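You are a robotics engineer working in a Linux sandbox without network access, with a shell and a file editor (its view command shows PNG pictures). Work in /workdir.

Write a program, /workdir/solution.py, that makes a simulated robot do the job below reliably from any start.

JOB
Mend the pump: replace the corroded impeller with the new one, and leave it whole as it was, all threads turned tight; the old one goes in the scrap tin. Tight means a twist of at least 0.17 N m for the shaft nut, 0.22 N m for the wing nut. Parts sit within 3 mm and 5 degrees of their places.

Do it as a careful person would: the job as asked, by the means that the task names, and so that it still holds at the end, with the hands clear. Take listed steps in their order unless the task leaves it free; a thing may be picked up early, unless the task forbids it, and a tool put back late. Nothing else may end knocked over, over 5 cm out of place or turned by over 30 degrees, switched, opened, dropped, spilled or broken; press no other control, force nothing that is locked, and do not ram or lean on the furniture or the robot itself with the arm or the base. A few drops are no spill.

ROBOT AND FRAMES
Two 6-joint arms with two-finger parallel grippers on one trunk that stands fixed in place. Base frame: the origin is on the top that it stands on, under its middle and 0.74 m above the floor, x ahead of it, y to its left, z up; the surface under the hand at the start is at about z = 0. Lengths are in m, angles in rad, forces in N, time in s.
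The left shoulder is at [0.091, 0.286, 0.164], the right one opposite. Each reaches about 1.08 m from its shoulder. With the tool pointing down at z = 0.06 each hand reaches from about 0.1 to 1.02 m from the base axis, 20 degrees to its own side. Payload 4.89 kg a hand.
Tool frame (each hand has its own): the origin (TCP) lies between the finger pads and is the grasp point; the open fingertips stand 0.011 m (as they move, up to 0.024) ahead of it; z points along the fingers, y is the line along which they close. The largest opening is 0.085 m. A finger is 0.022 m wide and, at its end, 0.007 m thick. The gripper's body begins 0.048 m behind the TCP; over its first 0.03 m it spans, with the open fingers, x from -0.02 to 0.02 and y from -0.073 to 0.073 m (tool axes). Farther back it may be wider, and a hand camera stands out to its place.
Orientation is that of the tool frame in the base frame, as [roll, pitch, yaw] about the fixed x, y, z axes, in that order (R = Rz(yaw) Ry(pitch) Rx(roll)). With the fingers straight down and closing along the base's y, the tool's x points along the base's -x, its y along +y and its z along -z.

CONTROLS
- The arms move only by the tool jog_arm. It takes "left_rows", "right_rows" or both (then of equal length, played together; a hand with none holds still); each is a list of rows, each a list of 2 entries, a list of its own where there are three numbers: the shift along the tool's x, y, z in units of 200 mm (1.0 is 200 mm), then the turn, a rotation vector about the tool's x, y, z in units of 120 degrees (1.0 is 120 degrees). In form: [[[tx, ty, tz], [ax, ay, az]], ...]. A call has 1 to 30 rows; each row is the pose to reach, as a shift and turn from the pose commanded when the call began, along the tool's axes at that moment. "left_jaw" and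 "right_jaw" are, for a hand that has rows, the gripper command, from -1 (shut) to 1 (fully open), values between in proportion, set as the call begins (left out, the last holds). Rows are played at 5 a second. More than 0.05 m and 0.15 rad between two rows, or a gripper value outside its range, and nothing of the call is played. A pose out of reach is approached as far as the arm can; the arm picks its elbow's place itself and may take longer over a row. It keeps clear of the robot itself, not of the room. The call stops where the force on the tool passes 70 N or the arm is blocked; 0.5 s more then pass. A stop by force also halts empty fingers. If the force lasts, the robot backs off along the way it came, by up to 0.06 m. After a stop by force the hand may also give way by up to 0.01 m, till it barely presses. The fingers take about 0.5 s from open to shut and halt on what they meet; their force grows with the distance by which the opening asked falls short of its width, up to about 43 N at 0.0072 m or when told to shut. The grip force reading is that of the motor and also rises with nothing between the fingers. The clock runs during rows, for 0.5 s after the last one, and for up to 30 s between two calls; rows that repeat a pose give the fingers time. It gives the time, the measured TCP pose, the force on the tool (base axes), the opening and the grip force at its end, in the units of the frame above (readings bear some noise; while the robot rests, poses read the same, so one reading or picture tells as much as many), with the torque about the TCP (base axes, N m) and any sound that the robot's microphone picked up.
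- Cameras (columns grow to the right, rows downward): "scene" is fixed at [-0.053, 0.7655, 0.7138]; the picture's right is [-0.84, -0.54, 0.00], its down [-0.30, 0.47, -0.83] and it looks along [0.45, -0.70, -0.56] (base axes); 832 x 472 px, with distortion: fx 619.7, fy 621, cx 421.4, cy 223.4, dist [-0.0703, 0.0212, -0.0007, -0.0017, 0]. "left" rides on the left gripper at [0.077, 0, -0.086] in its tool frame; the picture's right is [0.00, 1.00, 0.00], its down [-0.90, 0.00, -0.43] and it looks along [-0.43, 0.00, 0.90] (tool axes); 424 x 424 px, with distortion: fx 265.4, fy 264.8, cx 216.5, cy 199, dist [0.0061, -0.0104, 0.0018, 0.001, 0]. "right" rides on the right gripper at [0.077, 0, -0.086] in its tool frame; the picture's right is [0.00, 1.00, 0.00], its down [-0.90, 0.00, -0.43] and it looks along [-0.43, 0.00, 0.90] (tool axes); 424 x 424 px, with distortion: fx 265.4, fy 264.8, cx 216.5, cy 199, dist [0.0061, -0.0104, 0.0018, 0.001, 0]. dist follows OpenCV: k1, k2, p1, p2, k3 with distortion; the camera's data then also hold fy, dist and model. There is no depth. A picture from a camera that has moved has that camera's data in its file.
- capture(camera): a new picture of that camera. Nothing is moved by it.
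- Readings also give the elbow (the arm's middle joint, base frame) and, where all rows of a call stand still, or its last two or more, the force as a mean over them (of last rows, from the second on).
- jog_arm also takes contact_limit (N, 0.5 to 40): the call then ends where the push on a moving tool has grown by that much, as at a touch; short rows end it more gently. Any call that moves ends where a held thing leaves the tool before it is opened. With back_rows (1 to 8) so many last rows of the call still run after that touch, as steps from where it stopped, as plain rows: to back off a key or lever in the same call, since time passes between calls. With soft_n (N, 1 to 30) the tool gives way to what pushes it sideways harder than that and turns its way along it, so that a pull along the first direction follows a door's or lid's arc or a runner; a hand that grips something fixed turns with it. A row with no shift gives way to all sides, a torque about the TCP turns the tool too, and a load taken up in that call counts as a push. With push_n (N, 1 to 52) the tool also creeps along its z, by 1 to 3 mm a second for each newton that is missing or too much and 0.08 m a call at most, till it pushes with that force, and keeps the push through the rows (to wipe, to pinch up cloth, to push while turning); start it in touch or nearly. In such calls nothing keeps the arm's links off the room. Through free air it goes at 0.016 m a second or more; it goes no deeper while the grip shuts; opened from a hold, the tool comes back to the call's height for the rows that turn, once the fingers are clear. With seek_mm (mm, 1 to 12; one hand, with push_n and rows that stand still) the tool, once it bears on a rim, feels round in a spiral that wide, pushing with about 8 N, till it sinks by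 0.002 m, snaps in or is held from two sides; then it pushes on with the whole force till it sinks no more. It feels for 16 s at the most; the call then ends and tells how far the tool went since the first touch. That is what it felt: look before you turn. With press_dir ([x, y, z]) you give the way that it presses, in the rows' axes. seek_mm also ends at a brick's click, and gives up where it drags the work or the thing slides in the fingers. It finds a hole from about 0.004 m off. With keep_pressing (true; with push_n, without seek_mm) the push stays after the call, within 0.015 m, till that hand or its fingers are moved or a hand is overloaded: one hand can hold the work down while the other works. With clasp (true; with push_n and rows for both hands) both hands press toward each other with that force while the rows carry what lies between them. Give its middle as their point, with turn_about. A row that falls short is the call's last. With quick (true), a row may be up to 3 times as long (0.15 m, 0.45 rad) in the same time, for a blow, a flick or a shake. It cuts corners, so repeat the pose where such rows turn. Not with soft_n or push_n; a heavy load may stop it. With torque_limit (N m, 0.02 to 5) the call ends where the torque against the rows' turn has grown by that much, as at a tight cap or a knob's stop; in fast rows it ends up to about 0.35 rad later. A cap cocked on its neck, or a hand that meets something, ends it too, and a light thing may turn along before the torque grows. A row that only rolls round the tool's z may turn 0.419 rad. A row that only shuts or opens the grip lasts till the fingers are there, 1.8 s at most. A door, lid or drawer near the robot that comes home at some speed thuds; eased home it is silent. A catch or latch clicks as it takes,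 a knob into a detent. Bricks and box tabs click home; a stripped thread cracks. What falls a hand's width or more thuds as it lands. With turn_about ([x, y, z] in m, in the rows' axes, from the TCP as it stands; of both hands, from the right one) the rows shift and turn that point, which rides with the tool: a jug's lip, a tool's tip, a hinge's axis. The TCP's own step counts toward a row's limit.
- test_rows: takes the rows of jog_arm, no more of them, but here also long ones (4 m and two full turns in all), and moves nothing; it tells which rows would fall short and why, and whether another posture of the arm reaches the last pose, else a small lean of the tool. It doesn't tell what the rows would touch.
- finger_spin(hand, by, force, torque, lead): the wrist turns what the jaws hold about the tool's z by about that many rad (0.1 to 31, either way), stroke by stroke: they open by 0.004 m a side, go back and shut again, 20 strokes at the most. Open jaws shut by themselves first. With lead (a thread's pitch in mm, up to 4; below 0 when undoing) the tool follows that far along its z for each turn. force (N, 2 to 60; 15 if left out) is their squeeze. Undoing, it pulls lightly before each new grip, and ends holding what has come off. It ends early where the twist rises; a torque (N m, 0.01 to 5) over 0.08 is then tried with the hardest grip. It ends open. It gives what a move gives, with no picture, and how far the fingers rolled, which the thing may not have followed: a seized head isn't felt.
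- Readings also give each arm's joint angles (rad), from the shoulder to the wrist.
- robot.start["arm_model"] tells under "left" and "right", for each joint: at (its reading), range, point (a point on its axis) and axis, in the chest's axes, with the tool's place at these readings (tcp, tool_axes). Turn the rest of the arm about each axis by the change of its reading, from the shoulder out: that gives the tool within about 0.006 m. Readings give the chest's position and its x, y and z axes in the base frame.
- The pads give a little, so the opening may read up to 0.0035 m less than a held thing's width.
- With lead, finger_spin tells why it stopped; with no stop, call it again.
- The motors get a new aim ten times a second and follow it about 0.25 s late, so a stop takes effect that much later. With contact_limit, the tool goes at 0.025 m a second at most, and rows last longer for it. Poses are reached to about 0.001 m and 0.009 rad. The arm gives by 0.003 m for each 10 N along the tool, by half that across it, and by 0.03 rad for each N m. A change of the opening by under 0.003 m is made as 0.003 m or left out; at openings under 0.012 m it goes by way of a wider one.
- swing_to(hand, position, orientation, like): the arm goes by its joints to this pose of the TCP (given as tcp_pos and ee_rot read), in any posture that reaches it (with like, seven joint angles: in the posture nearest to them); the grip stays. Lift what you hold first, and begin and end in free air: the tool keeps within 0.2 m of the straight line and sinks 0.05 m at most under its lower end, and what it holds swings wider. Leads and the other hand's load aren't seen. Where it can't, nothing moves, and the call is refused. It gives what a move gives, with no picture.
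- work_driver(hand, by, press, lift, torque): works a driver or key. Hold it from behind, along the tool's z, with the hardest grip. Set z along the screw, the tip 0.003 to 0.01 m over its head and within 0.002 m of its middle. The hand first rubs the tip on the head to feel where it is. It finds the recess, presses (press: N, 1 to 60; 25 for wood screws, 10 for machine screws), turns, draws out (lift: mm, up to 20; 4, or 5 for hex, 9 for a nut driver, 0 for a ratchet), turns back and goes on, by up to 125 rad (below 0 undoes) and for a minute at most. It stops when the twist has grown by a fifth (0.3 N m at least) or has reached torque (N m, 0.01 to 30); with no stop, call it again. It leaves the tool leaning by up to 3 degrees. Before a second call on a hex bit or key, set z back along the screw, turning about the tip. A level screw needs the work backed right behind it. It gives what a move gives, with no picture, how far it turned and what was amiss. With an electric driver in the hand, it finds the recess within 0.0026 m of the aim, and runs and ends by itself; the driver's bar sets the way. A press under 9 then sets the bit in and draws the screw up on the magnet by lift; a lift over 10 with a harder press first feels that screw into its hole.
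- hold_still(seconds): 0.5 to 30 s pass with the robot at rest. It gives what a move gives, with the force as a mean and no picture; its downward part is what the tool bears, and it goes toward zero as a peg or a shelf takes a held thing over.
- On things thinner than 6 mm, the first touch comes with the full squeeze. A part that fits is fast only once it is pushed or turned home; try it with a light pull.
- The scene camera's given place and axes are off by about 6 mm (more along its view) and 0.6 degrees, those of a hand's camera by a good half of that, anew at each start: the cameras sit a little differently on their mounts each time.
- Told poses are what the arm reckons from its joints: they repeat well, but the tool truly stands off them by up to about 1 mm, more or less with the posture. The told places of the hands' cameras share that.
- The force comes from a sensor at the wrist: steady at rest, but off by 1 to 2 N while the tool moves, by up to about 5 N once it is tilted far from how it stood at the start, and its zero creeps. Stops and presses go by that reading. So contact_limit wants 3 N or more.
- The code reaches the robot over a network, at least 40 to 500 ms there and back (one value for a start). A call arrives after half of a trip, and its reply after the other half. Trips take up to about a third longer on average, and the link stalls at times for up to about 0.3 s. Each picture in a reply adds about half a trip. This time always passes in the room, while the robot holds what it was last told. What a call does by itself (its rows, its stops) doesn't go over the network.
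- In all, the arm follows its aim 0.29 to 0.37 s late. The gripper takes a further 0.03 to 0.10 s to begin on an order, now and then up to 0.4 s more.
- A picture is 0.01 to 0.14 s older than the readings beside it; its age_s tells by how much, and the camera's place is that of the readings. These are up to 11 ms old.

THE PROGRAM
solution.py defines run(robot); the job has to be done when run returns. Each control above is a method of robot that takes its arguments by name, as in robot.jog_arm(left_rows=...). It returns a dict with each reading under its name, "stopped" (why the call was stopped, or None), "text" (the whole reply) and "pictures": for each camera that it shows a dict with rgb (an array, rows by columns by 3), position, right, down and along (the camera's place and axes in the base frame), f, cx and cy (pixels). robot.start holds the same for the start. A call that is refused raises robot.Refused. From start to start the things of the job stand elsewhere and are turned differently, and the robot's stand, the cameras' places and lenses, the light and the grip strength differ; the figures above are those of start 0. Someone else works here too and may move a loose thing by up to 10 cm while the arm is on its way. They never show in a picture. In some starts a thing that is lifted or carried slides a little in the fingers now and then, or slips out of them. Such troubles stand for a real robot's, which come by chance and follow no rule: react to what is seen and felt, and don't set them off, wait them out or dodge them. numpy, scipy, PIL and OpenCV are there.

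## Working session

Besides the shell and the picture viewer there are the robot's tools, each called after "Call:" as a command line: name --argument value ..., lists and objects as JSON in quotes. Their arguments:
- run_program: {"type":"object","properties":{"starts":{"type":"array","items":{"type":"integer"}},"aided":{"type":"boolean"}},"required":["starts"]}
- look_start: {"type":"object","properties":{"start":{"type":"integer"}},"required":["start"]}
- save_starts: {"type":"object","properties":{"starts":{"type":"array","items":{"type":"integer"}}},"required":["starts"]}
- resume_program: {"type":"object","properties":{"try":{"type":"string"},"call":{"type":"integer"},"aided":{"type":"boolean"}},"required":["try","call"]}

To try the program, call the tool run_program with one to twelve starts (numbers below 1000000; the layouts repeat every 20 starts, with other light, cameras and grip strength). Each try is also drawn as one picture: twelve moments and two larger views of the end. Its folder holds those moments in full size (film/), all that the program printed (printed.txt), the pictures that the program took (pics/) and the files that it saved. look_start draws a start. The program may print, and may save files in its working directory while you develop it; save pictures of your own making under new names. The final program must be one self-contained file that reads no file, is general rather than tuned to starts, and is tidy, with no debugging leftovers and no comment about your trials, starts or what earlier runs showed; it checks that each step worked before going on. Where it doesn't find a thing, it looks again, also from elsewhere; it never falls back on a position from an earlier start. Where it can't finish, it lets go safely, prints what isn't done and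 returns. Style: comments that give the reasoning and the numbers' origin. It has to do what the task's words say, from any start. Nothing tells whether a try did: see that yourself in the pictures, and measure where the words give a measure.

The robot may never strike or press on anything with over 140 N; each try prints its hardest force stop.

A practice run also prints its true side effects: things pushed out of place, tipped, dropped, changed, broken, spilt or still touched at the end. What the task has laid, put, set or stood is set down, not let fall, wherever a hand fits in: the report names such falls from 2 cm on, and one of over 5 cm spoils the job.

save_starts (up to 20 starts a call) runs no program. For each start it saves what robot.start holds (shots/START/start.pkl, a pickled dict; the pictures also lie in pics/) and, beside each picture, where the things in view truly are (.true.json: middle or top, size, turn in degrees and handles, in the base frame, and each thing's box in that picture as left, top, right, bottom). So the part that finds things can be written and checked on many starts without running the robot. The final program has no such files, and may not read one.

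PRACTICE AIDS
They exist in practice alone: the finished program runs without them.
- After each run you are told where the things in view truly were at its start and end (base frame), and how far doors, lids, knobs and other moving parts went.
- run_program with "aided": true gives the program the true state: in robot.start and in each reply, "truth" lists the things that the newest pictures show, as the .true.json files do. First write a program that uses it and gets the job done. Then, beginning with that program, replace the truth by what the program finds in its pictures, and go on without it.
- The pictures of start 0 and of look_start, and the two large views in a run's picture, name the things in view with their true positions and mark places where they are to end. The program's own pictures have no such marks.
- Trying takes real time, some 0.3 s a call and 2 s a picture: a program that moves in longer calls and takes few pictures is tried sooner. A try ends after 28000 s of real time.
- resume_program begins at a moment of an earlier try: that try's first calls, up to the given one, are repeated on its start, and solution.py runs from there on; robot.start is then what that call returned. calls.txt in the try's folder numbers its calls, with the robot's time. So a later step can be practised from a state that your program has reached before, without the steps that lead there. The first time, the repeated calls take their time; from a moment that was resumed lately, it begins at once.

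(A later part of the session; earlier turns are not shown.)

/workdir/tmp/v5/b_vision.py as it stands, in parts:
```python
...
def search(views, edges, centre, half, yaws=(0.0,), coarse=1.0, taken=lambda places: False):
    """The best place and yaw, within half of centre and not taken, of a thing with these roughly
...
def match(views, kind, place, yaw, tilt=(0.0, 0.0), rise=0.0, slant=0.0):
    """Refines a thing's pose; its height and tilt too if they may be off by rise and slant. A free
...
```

```bash
cd /workdir && cat dev/tight.py | head -40; python dev/tight.py 024 2>&1 | tail -30; for d in runs/024_start*; do echo "$d: $(grep -c '^!!' $d/log.txt) setbacks, $(grep -c '^> find' $d/log.txt) finds"; grep -E '^!!|^FOUND' $d/log.txt | cut -c1-150; done
```

```text
import re, glob, sys, numpy as np
for f in sorted(glob.glob('/workdir/runs/%s_start*/log.txt' % sys.argv[1])):
    L = [l.strip() for l in open(f)]; on = None; tot = {}; bare = ''
    for l in L:
        if l.startswith('EXPERIMENT'): bare = '' if 'END' in l else 'BARE'
        m = re.match(r'> (\w+) ?(?:<(.*?) \[)?', l)
        if m and m[1] in ('run_down', 'tighten'): on = m[1]; name = m[2][0] + m[2][-1]; out = []; prev = None; tot[name] = 0 if on == 'run_down' else tot[name]; t0 = tot[name]; continue
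        if on and ((m and m[1] == 'confirm') or l.startswith('!!')):
            if on == 'tighten' and (len(sys.argv) < 3 or re.search(sys.argv[2], bare + name)): print(f.split('/')[-2][9:], bare, name, 'g%s' % g, 'from %.0f to %.0f:' % (t0, tot[name]), ' '.join(out), l[:40] if l[0] == '!' else '')
            on = None; continue
        m = re.search(r'\] y(\S+) F \[(.*?)\] Tz (\S+) w (\S+) g (\S+).*TRUE-NUT z (\S+) yaw (\S+)', l)
        if on and m:
            y = float(m[7]); F = np.array(m[2].split(), float)
            if prev is not None: d = (prev - y + 40) % 360 - 40; tot[name] += d
            prev = y
            if float(m[5]) > 10: g = m[5]
            if on == 'tighten' and '{}' in l and float(m[5]) > 10: out.append('%d:%d' % (tot[name] - t0, 100 * float(m[3])) + ('(%.0fN)' % np.hypot(*F[:2]) if np.hypot(*F[:2]) > 8 else ''))
Traceback (most recent call last):
  File "/workdir/dev/tight.py", line 9, in <module>
    if on == 'tighten' and (len(sys.argv) < 3 or re.search(sys.argv[2], bare + name)): print(f.split('/')[-2][9:], bare, name, 'g%s' % g, 'from %.0f to %.0f:' % (t0, tot[name]), ' '.join(out), l[:40] if l[0] == '!' else '')
                                                                                                                                       ^
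NameError: name 'g' is not defined
runs/024_start112: 1 setbacks, 1 finds
FOUND <wing nut 1 [0.6118 0.3335 0.    ] 0.602> [0. 0.] fitted False tipped 0 
!! Setback: the wing nut 1 is not held square
runs/024_start113: 0 setbacks, 0 finds
runs/024_start114: 3 setbacks, 1 finds
!! Setback: the shaft nut has slid in the fingers
!! Setback: stopped in row 5 (left hand): the held thing left the tool; the commanded pose is now the measured one
FOUND <cover [0.5419 0.1403 0.    ] 0.001> [-0.  0.] fitted False tipped 0 
!! Setback: the cover does not go in
runs/024_start115: 4 setbacks, 1 finds
!! Setback: the new impeller does not go in
!! Setback: the new impeller has slid in the fingers
!! Setback: stopped in row 5 (left hand): the held thing left the tool; the commanded pose is now the measured one
FOUND <new impeller [ 0.1808 -0.0294  0.    ] -0.470> [-0. -0.] fitted False tipped 0 
!! Setback: the diffuser plate has slid in the fingers
runs/024_start116: 2 setbacks, 1 finds
!! Setback: stopped in row 16 (left hand): the held thing left the tool; the commanded pose is now the measured one
FOUND <wing nut 1 [0.4475 0.2833 0.    ] -3.453> [0. 0.] fitted False tipped 0 
!! Setback: the wing nut 1 is not held square
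runs/024_start117: 3 setbacks, 1 finds
!! Setback: the new impeller has slid in the fingers
!! Setback: the shaft nut has slid in the fingers
!! Setback: stopped in row 5 (left hand): the held thing left the tool; the commanded pose is now the measured one
FOUND <shaft nut [ 0.1783 -0.0261  0.    ] -2.669> [ 0. -0.] fitted False tipped 0 
runs/024_start118: 2 setbacks, 1 finds
!! Setback: stopped in row 13 (left hand): the held thing left the tool; the commanded pose is now the measured one
FOUND <corroded impeller [0.2903 0.1496 0.131 ] 0.031> [-0. -0.] fitted True tipped 0 
!! Setback: the shaft nut has slid in the fingers
runs/024_start119: 2 setbacks, 2 finds
FOUND <new impeller [0.1066 0.0103 0.    ] -0.561> [ 0. -0.] fitted False tipped 0 
!! Setback: the new impeller has slid in the fingers
!! Setback: stopped in row 5 (left hand): the held thing left the tool; the commanded pose is now the measured one
FOUND <shaft nut [0.3303 0.3099 0.    ] 1.848> [-0.  0.] fitted False tipped 0 
runs/024_start120: 0 setbacks, 0 finds
runs/024_start121: 0 setbacks, 1 finds
FOUND <new impeller [ 0.2587 -0.1766  0.    ] 0.246> [ 0. -0.] fitted False tipped 0 
runs/024_start122: 0 setbacks, 0 finds
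runs/024_start123: 0 setbacks, 1 finds
FOUND <new impeller [ 0.1101 -0.0858  0.    ] -0.313> [0. 0.] fitted False tipped 0 
```

View /workdir/runs/024_start115/film.png

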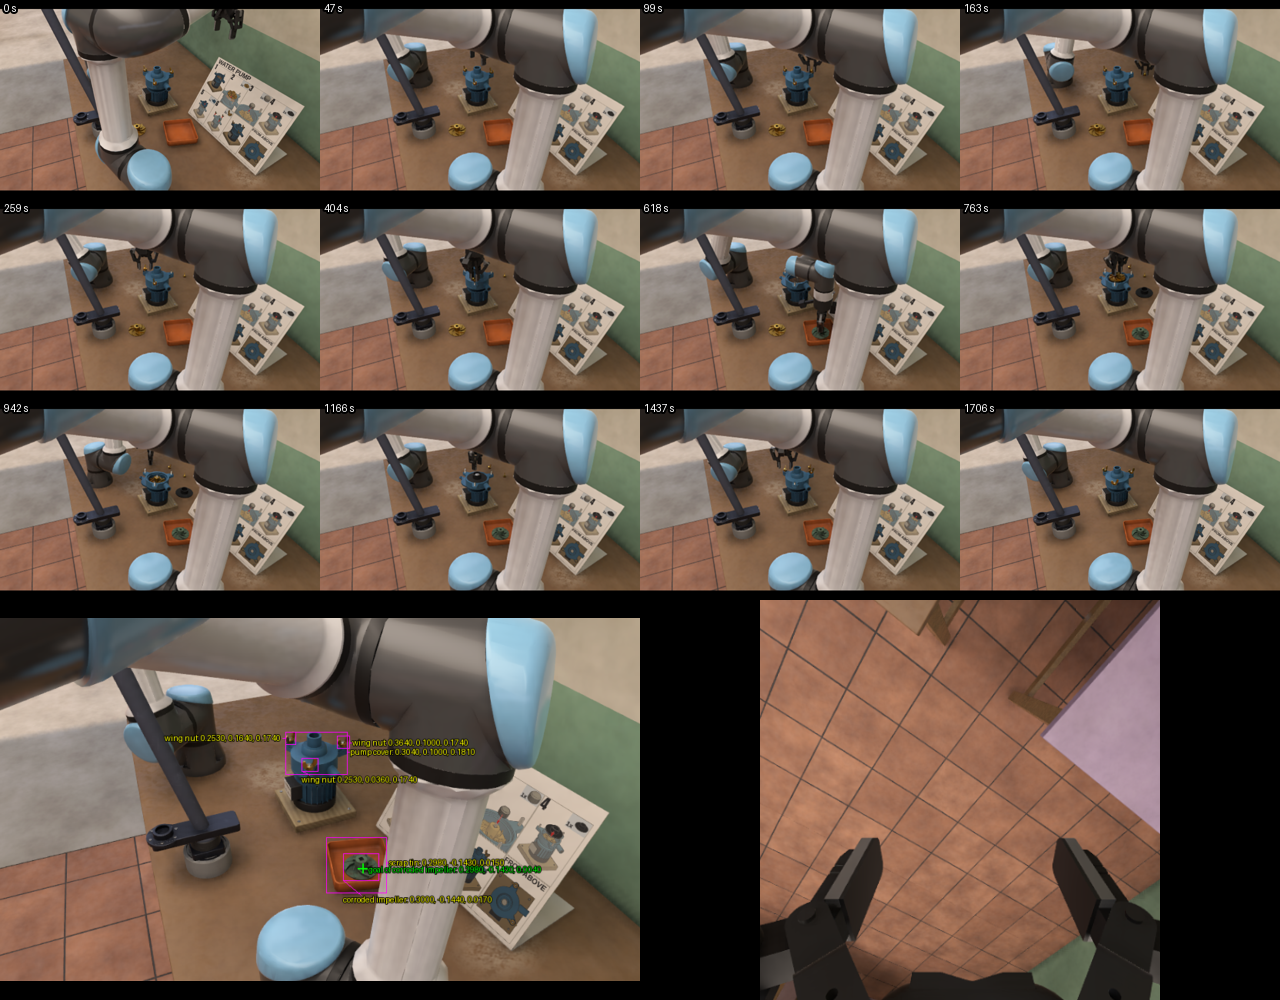

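```bash
cd /workdir && cat dev/show.py; python dev/show.py runs/024_start115 "does not go in" 75 6 | cut -c1-230
```

```text
import sys, re
# show.py RUN_DIR PATTERN before after [nth]
L = open('/workdir/runs/%s/log.txt' % sys.argv[1]).read().split('\n')
idx = [i for i, l in enumerate(L) if re.search(sys.argv[2], l)]
i = idx[int(sys.argv[5]) if len(sys.argv) > 5 else 0]
for l in L[max(i - int(sys.argv[3]), 0):i + int(sys.argv[4])]:
    if l.startswith('> persist'): continue
    l = re.sub(r'\s+', ' ', l).replace("'", '').replace('contact_limit', 'cl').replace('quick: True', 'q').replace('TRUE-', '')
    l = re.sub(r'STOP [^:]*: ', 'STOP ', l)
    print(l[:200])Traceback (most recent call last):
  File "/workdir/dev/show.py", line 3, in <module>
    L = open('/workdir/runs/%s/log.txt' % sys.argv[1]).read().split('\n')
        ~~~~^^^^^^^^^^^^^^^^^^^^^^^^^^^^^^^^^^^^^^^^^^
FileNotFoundError: [Errno 2] No such file or directory: '/workdir/runs/runs/024_start115/log.txt'
```

```bash
cd /workdir && cat > dev/twist.py <<'EOF'
import re, glob, sys, numpy as np
for f in sorted(glob.glob('/workdir/runs/%s_start*/log.txt' % sys.argv[1])):
    out = []; on = None
    for l in open(f):
        m = re.match(r'> (\w+) ?(?:<(.*?) \[)?', l)
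        if m and m[1] == 'tighten': on = m[2]; tw = []; continue
        if on and ((m and m[1] == 'confirm') or l.startswith('!!')):
            out.append('%s%s %.2f (%d)%s' % (on[0], on[-1], np.mean(sorted(tw)[-2:]) if tw else 0, len(tw), ' !!' if l[0] == '!' else '')); on = None
        m = re.search(r' Tz (\S+) w (\S+) g (\S+)', l)
        if on and m and '{}' in l and float(m[3]) > 10: tw.append(float(m[1]))
    print(f.split('/')[-2], ' | '.join(out))
EOF
python dev/twist.py 024
```

```text
024_start112 st 0.35 (16) | w1 0.74 (10) | w2 0.79 (25) | w3 0.76 (21)
024_start113 st 0.35 (15) | w1 0.68 (11) | w2 0.66 (21) | w3 0.74 (22)
024_start114 st 0.46 (15) | w1 0.73 (12) | w2 0.71 (24) | w3 0.70 (22)
024_start115 st 0.37 (15) | w1 0.69 (10) | w2 0.73 (23) | w3 0.79 (21)
024_start116 st 0.40 (16) | w1 0.67 (10) | w2 0.74 (22) | w3 0.77 (21)
024_start117 st 0.36 (15) | w1 0.66 (10) | w2 0.77 (23) | w3 0.87 (21)
024_start118 st 0.39 (15) | w1 0.67 (11) | w2 0.87 (24) | w3 0.71 (21)
024_start119 st 0.41 (15) | w1 0.67 (11) | w2 0.67 (24) | w3 0.80 (21)
024_start120 st 0.39 (15) | w1 0.85 (12) | w2 0.72 (22) | w3 0.77 (20)
024_start121 st 0.43 (15) | w1 0.74 (12) | w2 0.79 (23) | w3 0.73 (20)
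024_start122 st 0.38 (16) | w1 0.70 (10) | w2 0.69 (25) | w3 0.68 (23)
024_start123 st 0.40 (15) | w1 0.66 (11) | w2 0.91 (26) | w3 0.73 (22)
```

```bash
cd /workdir && python dev/show.py 024_start115 "does not go in" 62 4 | cut -c1-170
```

```text
#247 t=638.8 l r3 {jaw: -1.0} [ 0.1352 -0.048 0.0388] y-3.044 F [-0.4 0. 0.1] Tz 0.01 w 0.0256 g 37.8 
#248 t=638.8 capture m-c [ 0.1 0.3 -0.2]
SEE new impeller True pic 248 agree 0.73 [ 0.1353 -0.048 0. ] -0.193 moved [0.2 0.2] 
#249 t=642.7 l r12 {cl: 15} [ 0.1352 -0.0476 0.0886] y-3.044 F [ 0.9 -0.9 -2.5] Tz 0.0 w 0.0256 g 37.7 
> insert <new impeller [ 0.1353 -0.048 0. ] -0.193>
#250 t=644.9 l r6 {} [ 0.1348 -0.0479 0.2512] y-3.044 F [ 0.2 -0.4 -2.6] Tz -0.02 w 0.0256 g 37.9 
#251 t=648.8 l r14 {} [0.2899 0.0994 0.2514] y-1.290 F [-0.2 -0.4 -2.3] Tz 0.0 w 0.0256 g 38.0 
#252 t=650.8 l r5 {cl: 8} [0.2897 0.0993 0.2314] y-1.290 F [ 0.7 -0.4 -3.2] Tz 0.0 w 0.0256 g 38.2 
> check_hold
#253 t=650.8 capture m-c [-0.3 -0.8 0.6]
SEE new impeller True pic 253 agree 0.78 [0.2896 0.0998 0.1926] 1.592 moved [-0.1 0.2] 
#254 t=653.1 l r4 {} [0.2897 0.0998 0.2099] y-1.318 F [ 0.3 -0.4 -1.8] Tz 0.02 w 0.0256 g 37.6 
#255 t=659.4 l r30 {cl: 4} [0.2902 0.0995 0.1754] y-1.318 F [ 0.2 -0.3 -1.7] Tz 0.0 w 0.0256 g 37.7 STOP the force on the tool changed by as muc 
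#256 t=662.1 l r8 {} [0.2898 0.0998 0.2093] y-1.327 F [ 0.5 -0.5 -2.4] Tz -0.01 w 0.0256 g 38.1 
#257 t=663.5 l r2 {} [0.2898 0.1009 0.2098] y-1.318 F [ 0.4 -0.6 -2.7] Tz -0.01 w 0.0256 g 37.7 
#258 t=667.1 l r30 {cl: 4} [0.2899 0.1002 0.1947] y-1.318 F [ 0. -0.9 -2.5] Tz 0.01 w 0.0256 g 38.4 STOP the force on the tool changed by as muc 
#259 t=669.1 l r5 {} [0.2895 0.1015 0.2101] y-1.318 F [ 0.9 -0.4 -2.6] Tz 0.0 w 0.0256 g 38.1 
#260 t=670.5 l r2 {} [0.2905 0.0988 0.2095] y-1.327 F [ 0.4 0. -2.8] Tz 0.02 w 0.0256 g 38.0 
#261 t=673.7 l r30 {cl: 4} [0.2902 0.0994 0.1965] y-1.327 F [ 0. 0.8 -2.4] Tz 0.0 w 0.0256 g 38.4 STOP the force on the tool changed by as muc 
#262 t=675.6 l r4 {} [0.2901 0.0991 0.2099] y-1.327 F [-0.1 -0.4 -2.4] Tz -0.01 w 0.0256 g 37.6 
#263 t=677.0 l r2 {} [0.2901 0.0989 0.2092] y-1.262 F [ 0.2 -0.5 -1.9] Tz 0.0 w 0.0256 g 38.1 
#264 t=683.1 l r30 {cl: 4} [0.2901 0.0999 0.1753] y-1.262 F [-0.5 -0.9 -1.7] Tz 0.01 w 0.0256 g 38.0 STOP the force on the tool changed by as muc 
#265 t=685.8 l r8 {} [0.29 0.1003 0.2095] y-1.262 F [ 0.1 -0.5 -2.1] Tz 0.0 w 0.0256 g 37.5 
#266 t=687.2 l r2 {} [0.29 0.1002 0.2099] y-1.383 F [ 0.1 0.3 -2.8] Tz -0.01 w 0.0256 g 37.8 
#267 t=693.4 l r30 {cl: 4} [0.2898 0.0995 0.1752] y-1.383 F [ 0.5 -0.2 -2.1] Tz -0.01 w 0.0256 g 37.7 STOP the force on the tool changed by as muc 
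#268 t=696.0 l r8 {} [0.2898 0.0998 0.2099] y-1.383 F [-0.2 0.3 -1.8] Tz -0.01 w 0.0256 g 37.5 
#269 t=697.5 l r2 {} [0.291 0.1002 0.2099] y-1.322 F [ 0. 0.2 -1.6] Tz 0.0 w 0.0256 g 37.9 
#270 t=701.5 l r30 {cl: 4} [0.2906 0.0998 0.1903] y-1.322 F [-0.3 -0.5 -2.4] Tz 0.01 w 0.0256 g 38.1 STOP the force on the tool changed by as muc 
#271 t=703.5 l r5 {} [0.291 0.1001 0.2099] y-1.322 F [ 0.9 0.5 -2.5] Tz 0.0 w 0.0256 g 38.0 
#272 t=705.0 l r2 {} [0.2896 0.0998 0.2103] y-1.322 F [ 0.3 0.5 -2.2] Tz 0.02 w 0.0256 g 38.1 
#273 t=711.2 l r30 {cl: 4} [0.2899 0.1001 0.1752] y-1.322 F [ 1.3 -0.3 -1.6] Tz 0.02 w 0.0256 g 38.1 STOP the force on the tool changed by as muc 
#274 t=713.8 l r8 {} [0.2882 0.0993 0.2096] y-1.322 F [-0.7 -0.5 -2.3] Tz 0.01 w 0.0256 g 37.6 
#275 t=715.3 l r2 {} [0.2904 0.0997 0.2102] y-1.206 F [ 0.1 -0.2 -1.9] Tz 0.02 w 0.0256 g 37.7 
#276 t=718.5 l r30 {cl: 4} [0.2903 0.1001 0.1964] y-1.206 F [ 0.2 -0.6 -1.3] Tz 0.02 w 0.0256 g 37.4 STOP the force on the tool changed by as muc 
#277 t=720.3 l r4 {} [0.2901 0.1 0.2097] y-1.206 F [ 0. -0.5 -2.2] Tz 0.0 w 0.0256 g 37.6 
#278 t=721.9 l r3 {} [0.2898 0.0994 0.21 ] y-1.435 F [-0.5 -0.5 -1.9] Tz 0.03 w 0.0256 g 37.8 
#279 t=728.1 l r30 {cl: 4} [0.2903 0.0999 0.1754] y-1.444 F [-0.4 -0.1 -2.2] Tz 0.02 w 0.0256 g 38.0 STOP the force on the tool changed by as muc 
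#280 t=730.7 l r8 {} [0.29 0.0999 0.2096] y-1.444 F [-0.4 -0.7 -2.3] Tz 0.01 w 0.0256 g 37.8 
#281 t=732.1 l r2 {} [0.2902 0.101 0.2095] y-1.326 F [ 0. -1.1 -1.7] Tz 0.01 w 0.0256 g 37.6 
#282 t=736.3 l r30 {cl: 4} [0.2906 0.1008 0.1898] y-1.327 F [-0.1 -0.7 -1.4] Tz 0.02 w 0.0256 g 38.3 STOP the force on the tool changed by as muc 
#283 t=738.5 l r6 {} [0.2907 0.1017 0.2095] y-1.322 F [ 0.3 -0.2 -1.5] Tz 0.0 w 0.0256 g 38.2 
#284 t=740.0 l r2 {} [0.2894 0.0984 0.2103] y-1.322 F [ 0.1 -0.4 -1.9] Tz 0.01 w 0.0256 g 37.7 
#285 t=743.0 l r30 {cl: 4} [0.2895 0.0992 0.1978] y-1.322 F [ 0.1 0.7 -1.4] Tz 0.03 w 0.0256 g 38.0 STOP the force on the tool changed by as muc 
#286 t=744.8 l r4 {} [0.2889 0.0982 0.2096] y-1.322 F [-0.9 -0.9 -2.2] Tz 0.01 w 0.0256 g 37.9 
#287 t=746.2 l r2 {} [0.2887 0.1003 0.2098] y-1.322 F [-0.4 -0.3 -2. ] Tz 0.02 w 0.0256 g 37.7 
#288 t=749.6 l r30 {cl: 4} [0.2896 0.1002 0.1936] y-1.322 F [ 1.2 0.3 -2.3] Tz 0.03 w 0.0256 g 37.6 STOP the force on the tool changed by as muc 
#289 t=751.7 l r5 {} [0.2882 0.101 0.2102] y-1.322 F [ 0.5 -0.2 -2.5] Tz 0.02 w 0.0256 g 37.8 
#290 t=753.1 l r2 {} [0.291 0.0999 0.2099] y-1.322 F [ 0.6 0.2 -2.2] Tz 0.01 w 0.0256 g 38.0 
#291 t=756.2 l r30 {cl: 4} [0.2914 0.099 0.1981] y-1.323 F [-0.9 -0.1 -2.5] Tz 0.0 w 0.0256 g 38.0 STOP the force on the tool changed by as muc 
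#292 t=758.0 l r4 {} [0.291 0.0985 0.21 ] y-1.324 F [ 0.6 -0.2 -2.9] Tz 0.01 w 0.0256 g 38.4 
#293 t=759.5 l r2 {} [0.2889 0.1021 0.2095] y-1.324 F [-0.2 0.1 -1.8] Tz 0.02 w 0.0256 g 37.7 
#294 t=762.7 l r30 {cl: 4} [0.2902 0.1009 0.1962] y-1.325 F [-0.1 -0.3 -2. ] Tz 0.02 w 0.0256 g 37.9 STOP the force on the tool changed by as muc 
#295 t=764.5 l r4 {} [0.289 0.1023 0.2099] y-1.325 F [ 0.2 -0.5 -2.3] Tz 0.01 w 0.0256 g 37.9 
#296 t=766.0 l r2 {} [0.2904 0.0985 0.2094] y-1.325 F [-0.4 0.1 -2.2] Tz 0.01 w 0.0256 g 37.7 
#297 t=769.1 l r30 {cl: 4} [0.2905 0.0992 0.1975] y-1.325 F [ 0.8 0.4 -2.1] Tz 0.02 w 0.0256 g 37.2 STOP the force on the tool changed by as muc 
#298 t=770.9 l r4 {} [0.2903 0.0978 0.2087] y-1.323 F [ 0.5 3.2 -2.7] Tz 0.01 w 0.0256 g 37.8 
#299 t=772.5 l r3 {} [0.2907 0.0988 0.211 ] y-1.142 F [ 0.2 0. -2.7] Tz -0.01 w 0.0256 g 37.2 
#300 t=775.5 l r30 {cl: 4} [0.2902 0.0998 0.1975] y-1.142 F [ 0.2 -0.1 -2.1] Tz 0.01 w 0.0256 g 37.8 STOP the force on the tool changed by as muc 
#301 t=777.4 l r4 {} [0.29 0.0998 0.2102] y-1.142 F [ 0.5 -0.8 -1.7] Tz -0.01 w 0.0256 g 37.7 
#302 t=779.2 l r4 {} [0.29 0.0998 0.2102] y-1.503 F [ 0.9 0. -2.6] Tz 0.0 w 0.0256 g 37.9 
#303 t=782.3 l r30 {cl: 4} [0.2899 0.1003 0.1964] y-1.503 F [-0.5 0. -2.8] Tz 0.01 w 0.0256 g 37.8 STOP the force on the tool changed by as muc 
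#304 t=784.2 l r4 {} [0.2902 0.0992 0.2098] y-1.503 F [-0.3 0.5 -2.7] Tz -0.01 w 0.0256 g 38.2 
!! Setback: the new impeller does not go in
> recover <new impeller [0.2901 0.1 0.1714] 1.740>
#305 t=787.4 l r11 {cl: 15} [0.2897 0.0999 0.2599] y-1.503 F [ 0. -0.2 -2.7] Tz 0.0 w 0.0256 g 37.3 
> lay_down
```

```bash
cd /workdir && python dev/show.py 024_start114 "does not go in" 72 4 | cut -c1-170 | awk 'NR<30 || NR>66'
```

```text
LOCATE 0.92 t0 [0.542 0.14 0. ] 0.00
FOUND <cover [0.5419 0.1403 0. ] 0.001> [-0. 0.] fitted False tipped 0 
> put_on <cover [0.5419 0.1403 0. ] 0.001>
> pick_up <cover [0.5419 0.1403 0. ] 0.001>
#382 t=852.2 l r2 {q, jaw: 0.13} [0.5418 0.1408 0.1997] y-1.833 F [-0.4 -0.1 -1.6] Tz -0.02 w 0.0484 g 0.1 
#383 t=853.8 l r4 {} [0.5418 0.1409 0.1077] y-1.833 F [ 0.7 0.2 -0.8] Tz 0.0 w 0.0484 g 0.0 
#384 t=853.8 capture m-c [-0.1 0.6 -0.3]
SEE cover True pic 384 agree 0.89 [0.5418 0.1405 0. ] 0.000 moved [-0.1 0.2] 
> grasp <cover [0.5418 0.1405 0. ] 0.000> -1.8325 0.0000
#385 t=855.3 l r2 {} [0.5419 0.1409 0.108 ] y-1.833 F [ 0.8 0.3 -0.7] Tz 0.0 w 0.0484 g 0.0 
#386 t=858.5 l r12 {cl: 6} [0.5419 0.1406 0.0578] y-1.833 F [ 0.4 -0.1 -0.8] Tz -0.01 w 0.0484 g 0.0 
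#387 t=860.1 l r3 {jaw: -1.0} [0.5417 0.1406 0.0579] y-1.833 F [ 0.3 0.5 -1.2] Tz -0.01 w 0.0328 g 39.7 
#388 t=860.1 capture m-c [-0.1 0.1 -0.1]
SEE cover True pic 388 agree 0.87 [0.5416 0.1399 0. ] 0.001 moved [-0.3 -0.6] 
#389 t=863.5 l r12 {cl: 15} [0.5419 0.1407 0.1078] y-1.833 F [ 0. -0.2 -3.6] Tz -0.03 w 0.0328 g 39.7 
> insert <cover [0.5416 0.1399 0. ] 0.001>
#390 t=865.4 l r5 {} [0.5418 0.1409 0.2581] y-1.833 F [ 0.6 0.5 -3.4] Tz -0.03 w 0.0328 g 40.0 
#391 t=867.6 l r7 {} [0.34 0.1008 0.2571] y-1.833 F [ 0.2 0.6 -3.8] Tz 0.0 w 0.0328 g 39.9 
> check_hold
#392 t=867.6 capture m-c [-0.2 0.3 -0.8]
SEE cover True pic 392 agree 0.84 [0.3399 0.1001 0.1992] 0.001 moved [0.1 0.1] 
#393 t=869.5 l r4 {} [0.34 0.1006 0.2363] y-1.833 F [ 0.7 0.2 -4.6] Tz 0.0 w 0.0328 g 40.1 
#394 t=873.2 l r21 {cl: 4} [0.3398 0.1006 0.2166] y-1.833 F [ 0.5 0.5 -3.1] Tz -0.01 w 0.0328 g 39.6 STOP the force on the tool changed by as muc 
#395 t=875.2 l r6 {} [0.3404 0.1004 0.2366] y-1.833 F [ 0.5 0.2 -3.9] Tz -0.01 w 0.0328 g 39.7 
#396 t=876.4 l r2 {} [0.3409 0.1016 0.2369] y-1.833 F [ 0.4 0.2 -3.4] Tz 0.0 w 0.0328 g 40.1 
#397 t=880.4 l r21 {cl: 4} [0.3403 0.1014 0.2167] y-1.833 F [ 0.3 0.8 -3. ] Tz -0.01 w 0.0328 g 39.8 STOP the force on the tool changed by as muc 
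#398 t=882.4 l r6 {} [0.3404 0.1015 0.2365] y-1.833 F [ 0.2 0. -3.8] Tz -0.02 w 0.0328 g 39.7 
#399 t=883.6 l r2 {} [0.3397 0.0993 0.2368] y-1.842 F [ 0. 1. -4.] Tz -0.02 w 0.0328 g 40.0 
#400 t=887.7 l r21 {cl: 4} [0.3399 0.0998 0.2167] y-1.842 F [ 0.7 0.8 -2.8] Tz 0.01 w 0.0328 g 40.1 STOP the force on the tool changed by as muc 
#438 t=960.8 l r2 {} [0.3407 0.0997 0.2367] y-1.808 F [ 0.5 0.1 -3.4] Tz -0.02 w 0.0328 g 40.2 
#439 t=962.2 l r21 {cl: 4} [0.3407 0.0996 0.2363] y-1.809 F [ 0.5 0.5 -3.9] Tz -0.03 w 0.0328 g 40.3 STOP the force on the tool changed by as much 
#440 t=963.4 l r2 {} [0.3401 0.1009 0.2368] y-1.809 F [-0.1 0.5 -3.3] Tz -0.02 w 0.0328 g 40.0 
#441 t=964.6 l r2 {} [0.3401 0.1009 0.237 ] y-1.857 F [-0.2 -0.2 -3.9] Tz -0.01 w 0.0328 g 40.0 
#442 t=966.1 l r21 {cl: 4} [0.34 0.1008 0.2363] y-1.856 F [ 0.3 0.1 -3.6] Tz 0.0 w 0.0328 g 39.8 STOP the force on the tool changed by as much 
#443 t=967.3 l r2 {} [0.34 0.1004 0.2368] y-1.859 F [ 0.6 0.6 -3.2] Tz -0.02 w 0.0328 g 39.4 
!! Setback: the cover does not go in
> recover <cover [0.3399 0.1003 0.1789] 0.025>
#444 t=970.5 l r12 {cl: 15} [0.3404 0.1001 0.2866] y-1.857 F [ 0.2 0.4 -3.5] Tz -0.03 w 0.0328 g 39.8 
> lay_down
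```

```bash
cd /workdir && python dev/show.py 024_start115 "does not go in" 0 60 | cut -c1-150; echo ------; python dev/show.py 024_start114 "does not go in" 0 42 | cut -c1-150
```

```text
!! Setback: the new impeller does not go in
> recover <new impeller [0.2901 0.1 0.1714] 1.740>
#305 t=787.4 l r11 {cl: 15} [0.2897 0.0999 0.2599] y-1.503 F [ 0. -0.2 -2.7] Tz 0.0 w 0.0256 g 37.3 
> lay_down
= free_spot [ 0.18 -0.05 0. ]
#306 t=789.9 l r7 {} [ 0.1795 -0.0509 0.2585] y-1.503 F [-0.3 0.6 -1.8] Tz 0.0 w 0.0256 g 37.7 
#307 t=792.1 l r6 {} [ 0.1805 -0.0493 0.0884] y-1.503 F [ 0. -0.2 -1.8] Tz 0.03 w 0.0256 g 38.3 
> set_down [ 0.18 -0.0505 0.0388] 0.0000
#308 t=795.0 l r9 {cl: 4} [ 0.1803 -0.0503 0.0506] y-1.503 F [ 0. -0.5 -2.1] Tz 0.01 w 0.0256 g 37.3 
#309 t=797.2 l r15 {cl: 3} [ 0.18 -0.0499 0.0446] y-1.503 F [-0.2 0. -2.5] Tz 0.03 w 0.0256 g 37.8 STOP the force on the tool changed by as much 
> let_go
#310 t=798.8 l r3 {jaw: -0.07} [ 0.18 -0.0499 0.0448] y-1.503 F [ 0.2 0. -0.9] Tz 0.02 w 0.04 g 0.1 
#311 t=800.8 l r5 {} [ 0.1807 -0.05 0.0946] y-1.503 F [-0.4 -0.3 0.2] Tz 0.0 w 0.04 g 0.0 
#312 t=800.8 capture m-c [ 0.7 -0.1 0. ]
SEE new impeller True pic 312 agree 0.77 [ 0.1803 -0.0498 0. ] 1.434 moved [ 0.1 -0.5] 
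> put_on <new impeller [ 0.1803 -0.0498 0. ] 1.434>
> pick_up <new impeller [ 0.1803 -0.0498 0. ] 1.434>
#313 t=804.0 l r8 {q, jaw: -0.06} [ 0.1796 -0.0498 0.0948] y0.388 F [0. 0.2 0. ] Tz 0.01 w 0.04 g 0.1 
#314 t=805.5 l r2 {} [ 0.1797 -0.0497 0.0884] y0.386 F [-0.5 -0.2 0. ] Tz 0.01 w 0.04 g 0.0 
#315 t=805.5 capture m-c [-0.6 0.1 -0.6]
SEE new impeller True pic 315 agree 0.83 [ 0.1803 -0.0497 0. ] 1.428 moved [0.1 0.1] 
> grasp <new impeller [ 0.1803 -0.0497 0. ] 1.428> 0.3807 0.0000
#316 t=807.5 l r2 {} [ 0.1811 -0.0492 0.0885] y0.386 F [-0.3 -0.1 -0.2] Tz 0.01 w 0.04 g 0.0 
#317 t=810.8 l r11 {cl: 6} [ 0.1805 -0.0498 0.039 ] y0.381 F [-0.3 0. 0.1] Tz 0.02 w 0.04 g 0.1 
#318 t=812.6 l r3 {jaw: -1.0} [ 0.1804 -0.0498 0.0392] y0.381 F [0. 0.8 0.2] Tz 0.03 w 0.0256 g 38.5 
#319 t=812.6 capture m-c [ 0.1 -0.1 0.2]
SEE new impeller True pic 319 agree 0.81 [ 0.1806 -0.0499 0. ] 1.430 moved [ 0.3 -0.2] 
#320 t=816.4 l r11 {cl: 15} [ 0.1805 -0.0495 0.0888] y0.381 F [-0.3 -0.2 -1.9] Tz 0.01 w 0.0256 g 37.3 
> insert <new impeller [ 0.1806 -0.0499 0. ] 1.430>
#321 t=818.6 l r6 {} [ 0.1802 -0.0488 0.2507] y0.381 F [-0.1 0.4 -2.1] Tz 0.01 w 0.0256 g 37.5 
#322 t=822.0 l r12 {} [0.2899 0.1003 0.251 ] y-1.058 F [ 0.2 -0.9 -1.7] Tz 0.02 w 0.0256 g 38.2 
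#323 t=824.0 l r5 {cl: 8} [0.2899 0.1004 0.231 ] y-1.058 F [-0.2 0.2 -2.6] Tz 0.04 w 0.0256 g 37.3 
> check_hold
#324 t=824.0 capture m-c [ 0. 0.1 -0.2]
SEE new impeller False pic 324 agree 0.48 [0.29 0.1002 0.1918] -0.008 moved [0. 0.] 
!! Setback: the new impeller has slid in the fingers
> recover <new impeller [0.29 0.1002 0.1918] -0.008>
#325 t=828.0 l r12 {cl: 15} [0.29 0.1004 0.2803] y-1.067 F [ 0.5 0.4 -2.1] Tz 0.0 w 0.0256 g 37.7 
> lay_down
= free_spot [ 0.18 -0.05 0. ]
#326 t=830.5 l r7 {} [ 0.18 -0.05 0.281] y-1.320 F [ 0.6 0.2 -2. ] Tz 0.0 w 0.0256 g 37.6 
#327 t=832.7 l r6 {} [ 0.1799 -0.049 0.0892] y-1.328 F [-0.5 -0.2 -2.3] Tz 0.03 w 0.0256 g 38.0 
> set_down [ 0.1799 -0.0498 0.0392] 0.0000
#328 t=835.5 l r9 {cl: 4} [ 0.1796 -0.0494 0.0513] y-1.328 F [ 0. 0.1 -1.9] Tz 0.03 w 0.0256 g 38.0 
#329 t=837.9 l r15 {cl: 3} [ 0.1796 -0.0497 0.0439] y-1.328 F [-0.3 -0.2 -1.3] Tz 0.01 w 0.0256 g 38.0 STOP the force on the tool changed by as much 
> let_go
#330 t=839.5 l r3 {jaw: -0.07} [ 0.1796 -0.0499 0.0441] y-1.328 F [-0.5 -0.4 0.1] Tz 0.02 w 0.04 g 0.1 
#331 t=841.5 l r5 {} [ 0.1795 -0.0496 0.0937] y-1.328 F [-0.3 -0.4 -0.2] Tz -0.01 w 0.04 g 0.1 
#332 t=841.5 capture m-c [-0.1 0.1 -0.2]
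SEE new impeller True pic 332 agree 0.76 [ 0.1796 -0.0499 0. ] -0.290 moved [0.1 0.1] 
> put_on <new impeller [ 0.1796 -0.0499 0. ] -0.290>
> pick_up <new impeller [ 0.1796 -0.0499 0. ] -0.290>
#333 t=843.6 l r2 {q, jaw: -0.06} [ 0.1795 -0.0495 0.0936] y-1.336 F [-0.4 -0.5 0. ] Tz 0.0 w 0.04 g 0.2 
#334 t=845.1 l r2 {} [ 0.1794 -0.0495 0.0896] y-1.334 F [-0.6 0.1 0.1] Tz 0.01 w 0.04 g 0.1 
#335 t=845.1 capture m-c [-0.2 0.4 0.6]
SEE new impeller True pic 335 agree 0.77 [ 0.1795 -0.0499 0. ] -0.299 moved [-0.1 -0. ] 
> grasp <new impeller [ 0.1795 -0.0499 0. ] -0.299> -1.3460 0.0000
#336 t=847.1 l r2 {} [ 0.179 -0.0506 0.0894] y-1.343 F [-0.2 -0.6 -0.2] Tz 0.01 w 0.04 g 0.2 
#337 t=850.3 l r11 {cl: 6} [ 0.1797 -0.0501 0.039 ] y-1.343 F [-0.3 0.2 0. ] Tz 0.03 w 0.04 g 0.1 
#338 t=852.2 l r3 {jaw: -1.0} [ 0.1797 -0.0501 0.0391] y-1.343 F [-0.3 -0.5 0. ] Tz 0.03 w 0.0256 g 37.7 
------
!! Setback: the cover does not go in
> recover <cover [0.3399 0.1003 0.1789] 0.025>
#444 t=970.5 l r12 {cl: 15} [0.3404 0.1001 0.2866] y-1.857 F [ 0.2 0.4 -3.5] Tz -0.03 w 0.0328 g 39.8 
> lay_down
= free_spot [0.34 0.3 0. ]
#445 t=972.7 l r7 {} [0.3404 0.3004 0.2863] y-1.857 F [ 0.6 -0.4 -4.1] Tz -0.01 w 0.0328 g 39.9 
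#446 t=974.7 l r6 {} [0.3396 0.3001 0.1086] y-1.857 F [-0.3 0.6 -3.9] Tz 0.0 w 0.0328 g 39.7 
> set_down [0.3402 0.3007 0.0579] 0.0000
#447 t=977.4 l r9 {cl: 4} [0.3404 0.3008 0.0701] y-1.857 F [ 1.1 0.2 -3.4] Tz 0.0 w 0.0328 g 39.9 
#448 t=979.6 l r15 {cl: 3} [0.3404 0.3008 0.0619] y-1.857 F [-0.2 0.1 -3.9] Tz 0.0 w 0.0328 g 40.1 STOP the force on the tool changed by as much 
> let_go
#449 t=981.2 l r3 {jaw: 0.1} [0.3404 0.3008 0.0619] y-1.857 F [-0.2 0. -1.4] Tz 0.0 w 0.0476 g 0.1 
#450 t=983.1 l r5 {} [0.3404 0.3006 0.1119] y-1.857 F [ 0.8 0. -1.3] Tz -0.02 w 0.0476 g 0.2 
#451 t=983.1 capture m-c [ 0. -0.2 0. ]
SEE cover True pic 451 agree 0.90 [0.3403 0.3002 0. ] -0.024 moved [0. 0.] 
> put_on <cover [0.3403 0.3002 0. ] -0.024>
> pick_up <cover [0.3403 0.3002 0. ] -0.024>
#452 t=984.6 l r2 {q, jaw: 0.13} [0.3405 0.3006 0.1118] y-1.857 F [ 0.5 0.1 -1.4] Tz -0.01 w 0.0476 g 0.0 
#453 t=985.8 l r2 {} [0.3402 0.2998 0.1079] y-1.857 F [ 0.7 0.4 -2. ] Tz -0.01 w 0.0476 g 0.1 
#454 t=985.8 capture m-c [-0.1 -0.4 -0.1]
SEE cover True pic 454 agree 0.89 [0.3402 0.3004 0. ] -0.023 moved [-0.1 0.1] 
> grasp <cover [0.3402 0.3004 0. ] -0.023> -1.8559 0.0000
#455 t=987.3 l r2 {} [0.3406 0.3006 0.1079] y-1.857 F [ 0.3 -0.5 -1.7] Tz -0.01 w 0.0476 g 0.1 
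#456 t=990.5 l r12 {cl: 6} [0.3395 0.3007 0.0579] y-1.857 F [ 0.9 0.5 -1.6] Tz -0.01 w 0.0476 g 0.1 
#457 t=992.3 l r3 {jaw: -1.0} [0.3402 0.3003 0.0582] y-1.857 F [-0.2 0. -1.8] Tz 0.01 w 0.0328 g 40.2 
#458 t=992.3 capture m-c [-0. -0.1 0.2]
SEE cover True pic 458 agree 0.88 [0.3401 0.2998 0. ] -0.023 moved [-0.1 -0.5] 
#459 t=995.8 l r12 {cl: 15} [0.3402 0.3003 0.1078] y-1.857 F [ 0.6 0. -4.3] Tz -0.02 w 0.0328 g 40.0 
> insert <cover [0.3401 0.2998 0. ] -0.023>
#460 t=997.6 l r5 {} [0.3409 0.3009 0.2581] y-1.857 F [ 0.6 0.5 -3.5] Tz -0.02 w 0.0328 g 39.9 
#461 t=999.8 l r7 {} [0.341 0.0999 0.2589] y-1.831 F [ 0.4 -0.2 -3.6] Tz 0.0 w 0.0328 g 40.2 
> check_hold
#462 t=999.8 capture m-c [ 0.8 -0.4 0.7]
SEE cover True pic 462 agree 0.82 [0.3408 0.0994 0.2007] 0.007 moved [0.3 0. ] 
#463 t=1001.7 l r4 {} [0.3409 0.1007 0.2378] y-1.840 F [ 0.5 0.8 -3.9] Tz 0.01 w 0.0328 g 39.5 
#464 t=1006.4 l r21 {cl: 4} [0.3408 0.1005 0.2129] y-1.838 F [-0.3 0.5 -3.9] Tz 0.0 w 0.0328 g 40.1 STOP the force on the tool changed by as muc 
> let_go
#465 t=1007.8 l r3 {jaw: 0.1} [0.3408 0.1005 0.2129] y-1.838 F [ 0.1 -0.4 -1.5] Tz 0.0 w 0.0476 g 0.1 
#466 t=1009.6 l r5 {} [0.3408 0.1005 0.2633] y-1.838 F [-0.2 0.6 -1.7] Tz -0.01 w 0.0476 g 0.1 
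> confirm <cover [0.3408 0.1 0.1547] -0.000>
#467 t=1009.6 capture m-c [0. 0. 0.4]
SEE cover True pic 467 agree 0.68 [0.3409 0.1002 0.155 ] 0.004 moved [0.9 0.3] 
```

```bash
cd /workdir && cat > dev/nudges.py <<'EOF'
import re, glob, sys
for f in sorted(glob.glob('/workdir/runs/%s_start*/log.txt' % sys.argv[1])):
    out = []; on = None
    for l in open(f):
        m = re.match(r'> (\w+) ?(?:<(.*?) \[)?', l)
        if m and m[1] == 'insert': on = m[2]; n = 0; ag = []; continue
        if on and l.startswith('SEE'): ag.append(re.search(r'agree (\S+)', l)[1])
        if on and ((m and m[1] in ('let_go', 'run_down')) or l.startswith('!!')):
            out.append('%s%s %d%s(%s)' % (on[0], on[-1], n, '!' if l[0] == '!' else '', ','.join(a[1:] for a in ag))); on = None
        if on and "{'contact_limit': 4}" in l: n += 1
    print(f.split('/')[-2][9:], ' '.join(out))
EOF
python dev/nudges.py 024; python dev/show.py 024_start116 "left the tool" 14 24 | cut -c1-170; echo -----; python dev/show.py 024_start112 "not held square" 22 14 | cut -c1-170
```

```text
112 nr 1(.84) st 1(.64) de 1(.71) cr 1(.88) w1 1(.49) w2 1(.55) w3 1(.60)
113 nr 1(.82) st 1(.60) de 1(.80) cr 1(.81) w1 1(.63) w2 4(.63) w3 4(.61)
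114 nr 1(.79) st 0!(.51) st 1(.60) de 1(.71) cr 0!() cr 17!(.84) cr 1(.82) w1 1(.58) w2 1(.59) w3 1(.58)
115 nr 17!(.78) nr 0!(.48) nr 0!() nr 1(.86) st 1(.67) de 0!(.45) de 1(.75) cr 1(.77) w1 1(.61) w2 1(.60) w3 1(.62)
116 nr 1(.78) st 1(.59) de 1(.74) cr 1(.85) w1 0!() w1 1(.58) w2 1(.61) w3 1(.59)
117 nr 0!(.46) nr 1(.76) st 0!(.36) st 2(.41) de 1(.67) cr 1(.74) w1 1(.58) w2 1(.59) w3 1(.51)
118 nr 1(.82) st 0!(.54) st 1(.54) de 1(.65) cr 1(.78) w1 1(.59) w2 1(.59) w3 2(.58)
119 nr 0!(.36) nr 1(.75) st 1(.60) de 1(.74) cr 1(.81) w1 1(.59) w2 1(.64) w3 1(.58)
120 nr 1(.78) st 1(.61) de 1(.79) cr 1(.84) w1 1(.56) w2 1(.59) w3 1(.57)
121 nr 1(.80) st 1(.54) de 1(.76) cr 1(.78) w1 2(.57) w2 1(.60) w3 2(.58)
122 nr 1(.81) st 1(.52) de 1(.70) cr 1(.78) w1 1(.52) w2 1(.60) w3 1(.60)
123 nr 1(.80) st 1(.65) de 1(.71) cr 1(.83) w1 1(.62) w2 1(.67) w3 1(.64)
> pick_up <wing nut 1 [0.4602 0.5205 0. ] 1.172>
#357 t=829.6 l r13 {q, jaw: -0.25} [0.4594 0.5216 0.2631] y-1.971 F [ 0.2 0.8 -1.6] Tz 0.01 w 0.0324 g 0.1 
#358 t=831.6 l r6 {} [0.4595 0.5209 0.0749] y-1.969 F [ 0.2 0. -0.6] Tz 0.02 w 0.0324 g 0.1 
#359 t=831.6 capture m-c [-0.7 0.4 -0.6]
SEE wing nut 1 True pic 359 agree 0.61 [0.4601 0.5208 0. ] 1.179 moved [-0.1 0.2] 
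> grasp <wing nut 1 [0.4601 0.5208 0. ] 1.179> -1.9628 0.0000
#360 t=833.1 l r2 {} [0.4595 0.5208 0.075 ] y-1.960 F [-0.1 0.4 -0.8] Tz 0.03 w 0.0324 g 0.1 
#361 t=836.4 l r12 {cl: 6} [0.4602 0.5212 0.0254] y-1.960 F [ 0. 0.6 -0.9] Tz 0.01 w 0.0324 g 0.1 
#362 t=837.8 l r3 {jaw: -1.0} [0.4602 0.5212 0.0253] y-1.960 F [ 0.1 0.7 -0.9] Tz 0.02 w 0.018 g 40.5 
#363 t=837.8 capture m-c [ 0.1 0.4 -0.2]
SEE wing nut 1 True pic 363 agree 0.59 [0.4601 0.5211 0. ] 1.173 moved [-0. 0.3] 
#364 t=841.4 l r12 {cl: 15} [0.4599 0.521 0.0759] y-1.960 F [ 1.1 0.7 -1.4] Tz -0.01 w 0.018 g 40.5 
> insert <wing nut 1 [0.4601 0.5211 0. ] 1.173>
#365 t=843.2 l r5 {} [0.4601 0.5207 0.2253] y-1.960 F [ 0.9 0.4 -1.5] Tz -0.01 w 0.018 g 40.5 
#366 t=847.0 l r24 {} [0.4364 0.2586 0.2261] y0.144 F [ 1.2 1.2 -1.2] Tz 0.01 w 0.0 g 29.2 STOP the held thing left the tool; the comma TEXT [heard: thud] 
!! Setback: stopped in row 16 (left hand): the held thing left the tool; the commanded pose is now the measured one
> recover <wing nut 1 [0.4598 0.5209 0.0506] 1.173>
#367 t=848.4 l r3 {jaw: -0.25} [0.4365 0.2588 0.226 ] y0.143 F [ 1.2 1.5 -1.3] Tz 0.0 w 0.032 g 0.1 
#368 t=850.2 l r5 {} [0.4363 0.2585 0.2762] y0.143 F [ 0. 1.5 -1.1] Tz 0.0 w 0.032 g 0.1 
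> find <wing nut 1 [0.4366 0.2586 0.2008] -3.007>
> look_round [0.4366 0.2586 0. ]
#369 t=852.2 l r6 {q} [0.4301 0.2606 0.2756] y1.533 F [ 0.6 1.1 -1.5] Tz 0.02 w 0.032 g 0.1 
#370 t=853.6 l r3 {} [0.4305 0.2599 0.22 ] y1.531 F [ 0.2 0.2 -1. ] Tz 0.02 w 0.032 g 0.0 
#371 t=855.5 l r2 {q, jaw: 1.0} [0.4303 0.2598 0.2199] y1.529 F [ 0.1 0.2 -1.1] Tz 0.01 w 0.0853 g 0.1 
#372 t=855.5 capture m-c [ 0.3 -0.2 -0.1]
#373 t=858.0 l r7 {q, jaw: 1.0} [0.4303 0.2597 0.2198] y-0.075 F [-0.7 0.4 -0.7] Tz 0.01 w 0.0853 g 0.0 
#374 t=858.0 capture m-c [ 0.3 -0.3 -0.2]
#375 t=860.5 l r7 {q, jaw: 1.0} [0.4303 0.2596 0.2196] y-1.677 F [-0.1 0.9 -0.5] Tz 0.03 w 0.0853 g 0.1 
#376 t=860.5 capture m-c [ 0.3 -0.4 -0.4]
LOCATE 0.33 t0 [ 0.448 0.283 -0. ] -3.45 | 0.29 t90 [ 0.445 0.282 -0.002] -2.67 | 0.21 t118 [ 0.444 0.286 -0. ] -2.59 | 0.00 t0 [0.341 0.205 0.131] -4.14
> look_round [ 0.4478 0.2831 -0.0005]
#377 t=868.8 l r12 {q} [0.4492 0.2798 0.2202] y1.580 F [ 0.5 1. -0.9] Tz 0.0 w 0.0853 g 0.0 
#378 t=870.0 l r2 {q, jaw: 1.0} [0.4492 0.2798 0.2203] y1.578 F [ 0.6 0.8 -0.7] Tz 0.0 w 0.0853 g 0.2 
#379 t=870.0 capture m-c [-0.8 -0.2 0.3]
#380 t=872.5 l r7 {q, jaw: 1.0} [0.4492 0.2797 0.2202] y-0.020 F [ 0.5 0.8 -1.1] Tz 0.03 w 0.0853 g 0.0 
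#381 t=872.5 capture m-c [-0.8 -0.3 0.2]
#382 t=875.0 l r7 {q, jaw: 1.0} [0.4505 0.28 0.22 ] y-1.620 F [ 0.4 0.7 -0.6] Tz 0.0 w 0.0853 g 0.1 
#383 t=875.0 capture m-c [0.5 0. 0. ]
-----
#367 t=863.6 capture m-c [-0.2 0. -0.3]
#368 t=866.2 l r7 {q, jaw: 1.0} [0.5198 0.32 0.2 ] y0.072 F [0.1 0.2 0.1] Tz 0.0 w 0.0853 g 0.0 
#369 t=866.2 capture m-c [-0.2 0. 0. ]
#370 t=869.0 l r7 {q, jaw: 1.0} [0.5198 0.3199 0.1998] y-1.528 F [0.2 0.3 0.2] Tz -0.02 w 0.0853 g 0.1 
#371 t=869.0 capture m-c [-0.2 -0.1 -0.2]
LOCATE 0.46 t0 [ 0.612 0.333 -0. ] 0.60 | 0.23 t118 [ 0.615 0.331 -0.002] 3.42 | 0.22 t90 [ 0.612 0.328 -0. ] 3.46
FOUND <wing nut 1 [0.6118 0.3335 0. ] 0.602> [0. 0.] fitted False tipped 0 
#372 t=872.1 l r6 {} [0.5196 0.32 0.3981] y-1.526 F [ 0.2 0.3 -0.6] Tz -0.02 w 0.0853 g 0.0 
WITHIN 0.3 by feel
#373 t=892.8 l r23 {cl: 8, jaw: np.float64(0.18)} [0.6059 0.3331 0.3974] y0.076 F [-0.8 1.1 0.7] Tz -0.07 w 0.0505 g 0.0 
#374 t=899.7 l r30 {cl: 8} [0.606 0.3327 0.2505] y0.076 F [-0.1 0.6 0.9] Tz -0.06 w 0.0505 g 0.1 
#375 t=906.5 l r30 {cl: 8} [0.6058 0.3333 0.1028] y0.076 F [-0.4 0.5 1. ] Tz -0.05 w 0.0505 g 0.1 
#376 t=908.6 l r6 {cl: 8} [0.6056 0.3333 0.0779] y0.076 F [0. 0.9 0.8] Tz -0.07 w 0.0505 g 0.0 
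#377 t=908.6 capture m-c [-0.3 0.3 0. ]
SEE wing nut 1 True pic 377 agree 0.56 [0.6118 0.3338 0. ] 0.602 moved [0.1 0.4] 
> grasp <wing nut 1 [0.6118 0.3338 0. ] 0.602> 0.0782 0.4000
#378 t=910.4 l r2 {} [0.6056 0.3333 0.0779] y0.076 F [0.2 0.9 0.8] Tz -0.07 w 0.0505 g 0.1 
#379 t=913.5 l r11 {cl: 6} [0.606 0.3341 0.0279] y0.076 F [0.4 0.8 0.9] Tz -0.06 w 0.0505 g 0.1 
#380 t=915.4 l r3 {jaw: -1.0} [0.606 0.3341 0.0278] y0.076 F [0.2 0.9 0.7] Tz -0.06 w 0.0175 g 36.1 
#381 t=915.4 capture m-c [ 0. 0.7 -0.1]
SEE wing nut 1 True pic 381 agree 0.47 [0.612 0.3347 0. ] 0.466 moved [0.1 0.8] 
#382 t=919.1 l r12 {cl: 15} [0.6057 0.3341 0.0779] y0.076 F [ 0.2 0.8 -1. ] Tz -0.08 w 0.0175 g 35.6 
!! Setback: the wing nut 1 is not held square
> recover <wing nut 1 [0.612 0.3347 0. ] 0.466>
#383 t=922.4 l r12 {cl: 15} [0.606 0.3342 0.1277] y0.076 F [-0.7 0.7 -0.6] Tz -0.09 w 0.0175 g 35.7 
> lay_down
= free_spot [0.4 0.17 0. ]
WITHIN 0.45 
#384 t=926.4 l r15 {} [0.3993 0.1756 0.1279] y-1.489 F [ 1.1 1.1 -0.2] Tz -0.07 w 0.0175 g 35.3 
#385 t=927.9 l r3 {} [0.3997 0.1766 0.0777] y-1.489 F [0.2 1.2 0.3] Tz 0.0 w 0.0175 g 36.1 
> set_down [0.3995 0.176 0.0278] 0.0000
#386 t=930.6 l r9 {cl: 4} [0.3995 0.1759 0.0401] y-1.489 F [0.2 1. 0.7] Tz -0.02 w 0.0175 g 36.2 
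#387 t=933.5 l r15 {cl: 3} [0.3998 0.176 0.028 ] y-1.489 F [0.2 0.5 1.2] Tz 0.0 w 0.0175 g 36.1 STOP the force on the tool changed by as muc 
> let_go
#388 t=935.2 l r3 {jaw: -0.26} [0.3998 0.176 0.028 ] y-1.489 F [0.3 0.5 0.8] Tz 0.0 w 0.0315 g 0.1 
#389 t=937.1 l r5 {} [0.3995 0.1759 0.0777] y-1.489 F [ 0. 1.1 -0.2] Tz -0.02 w 0.0315 g 0.1 
```

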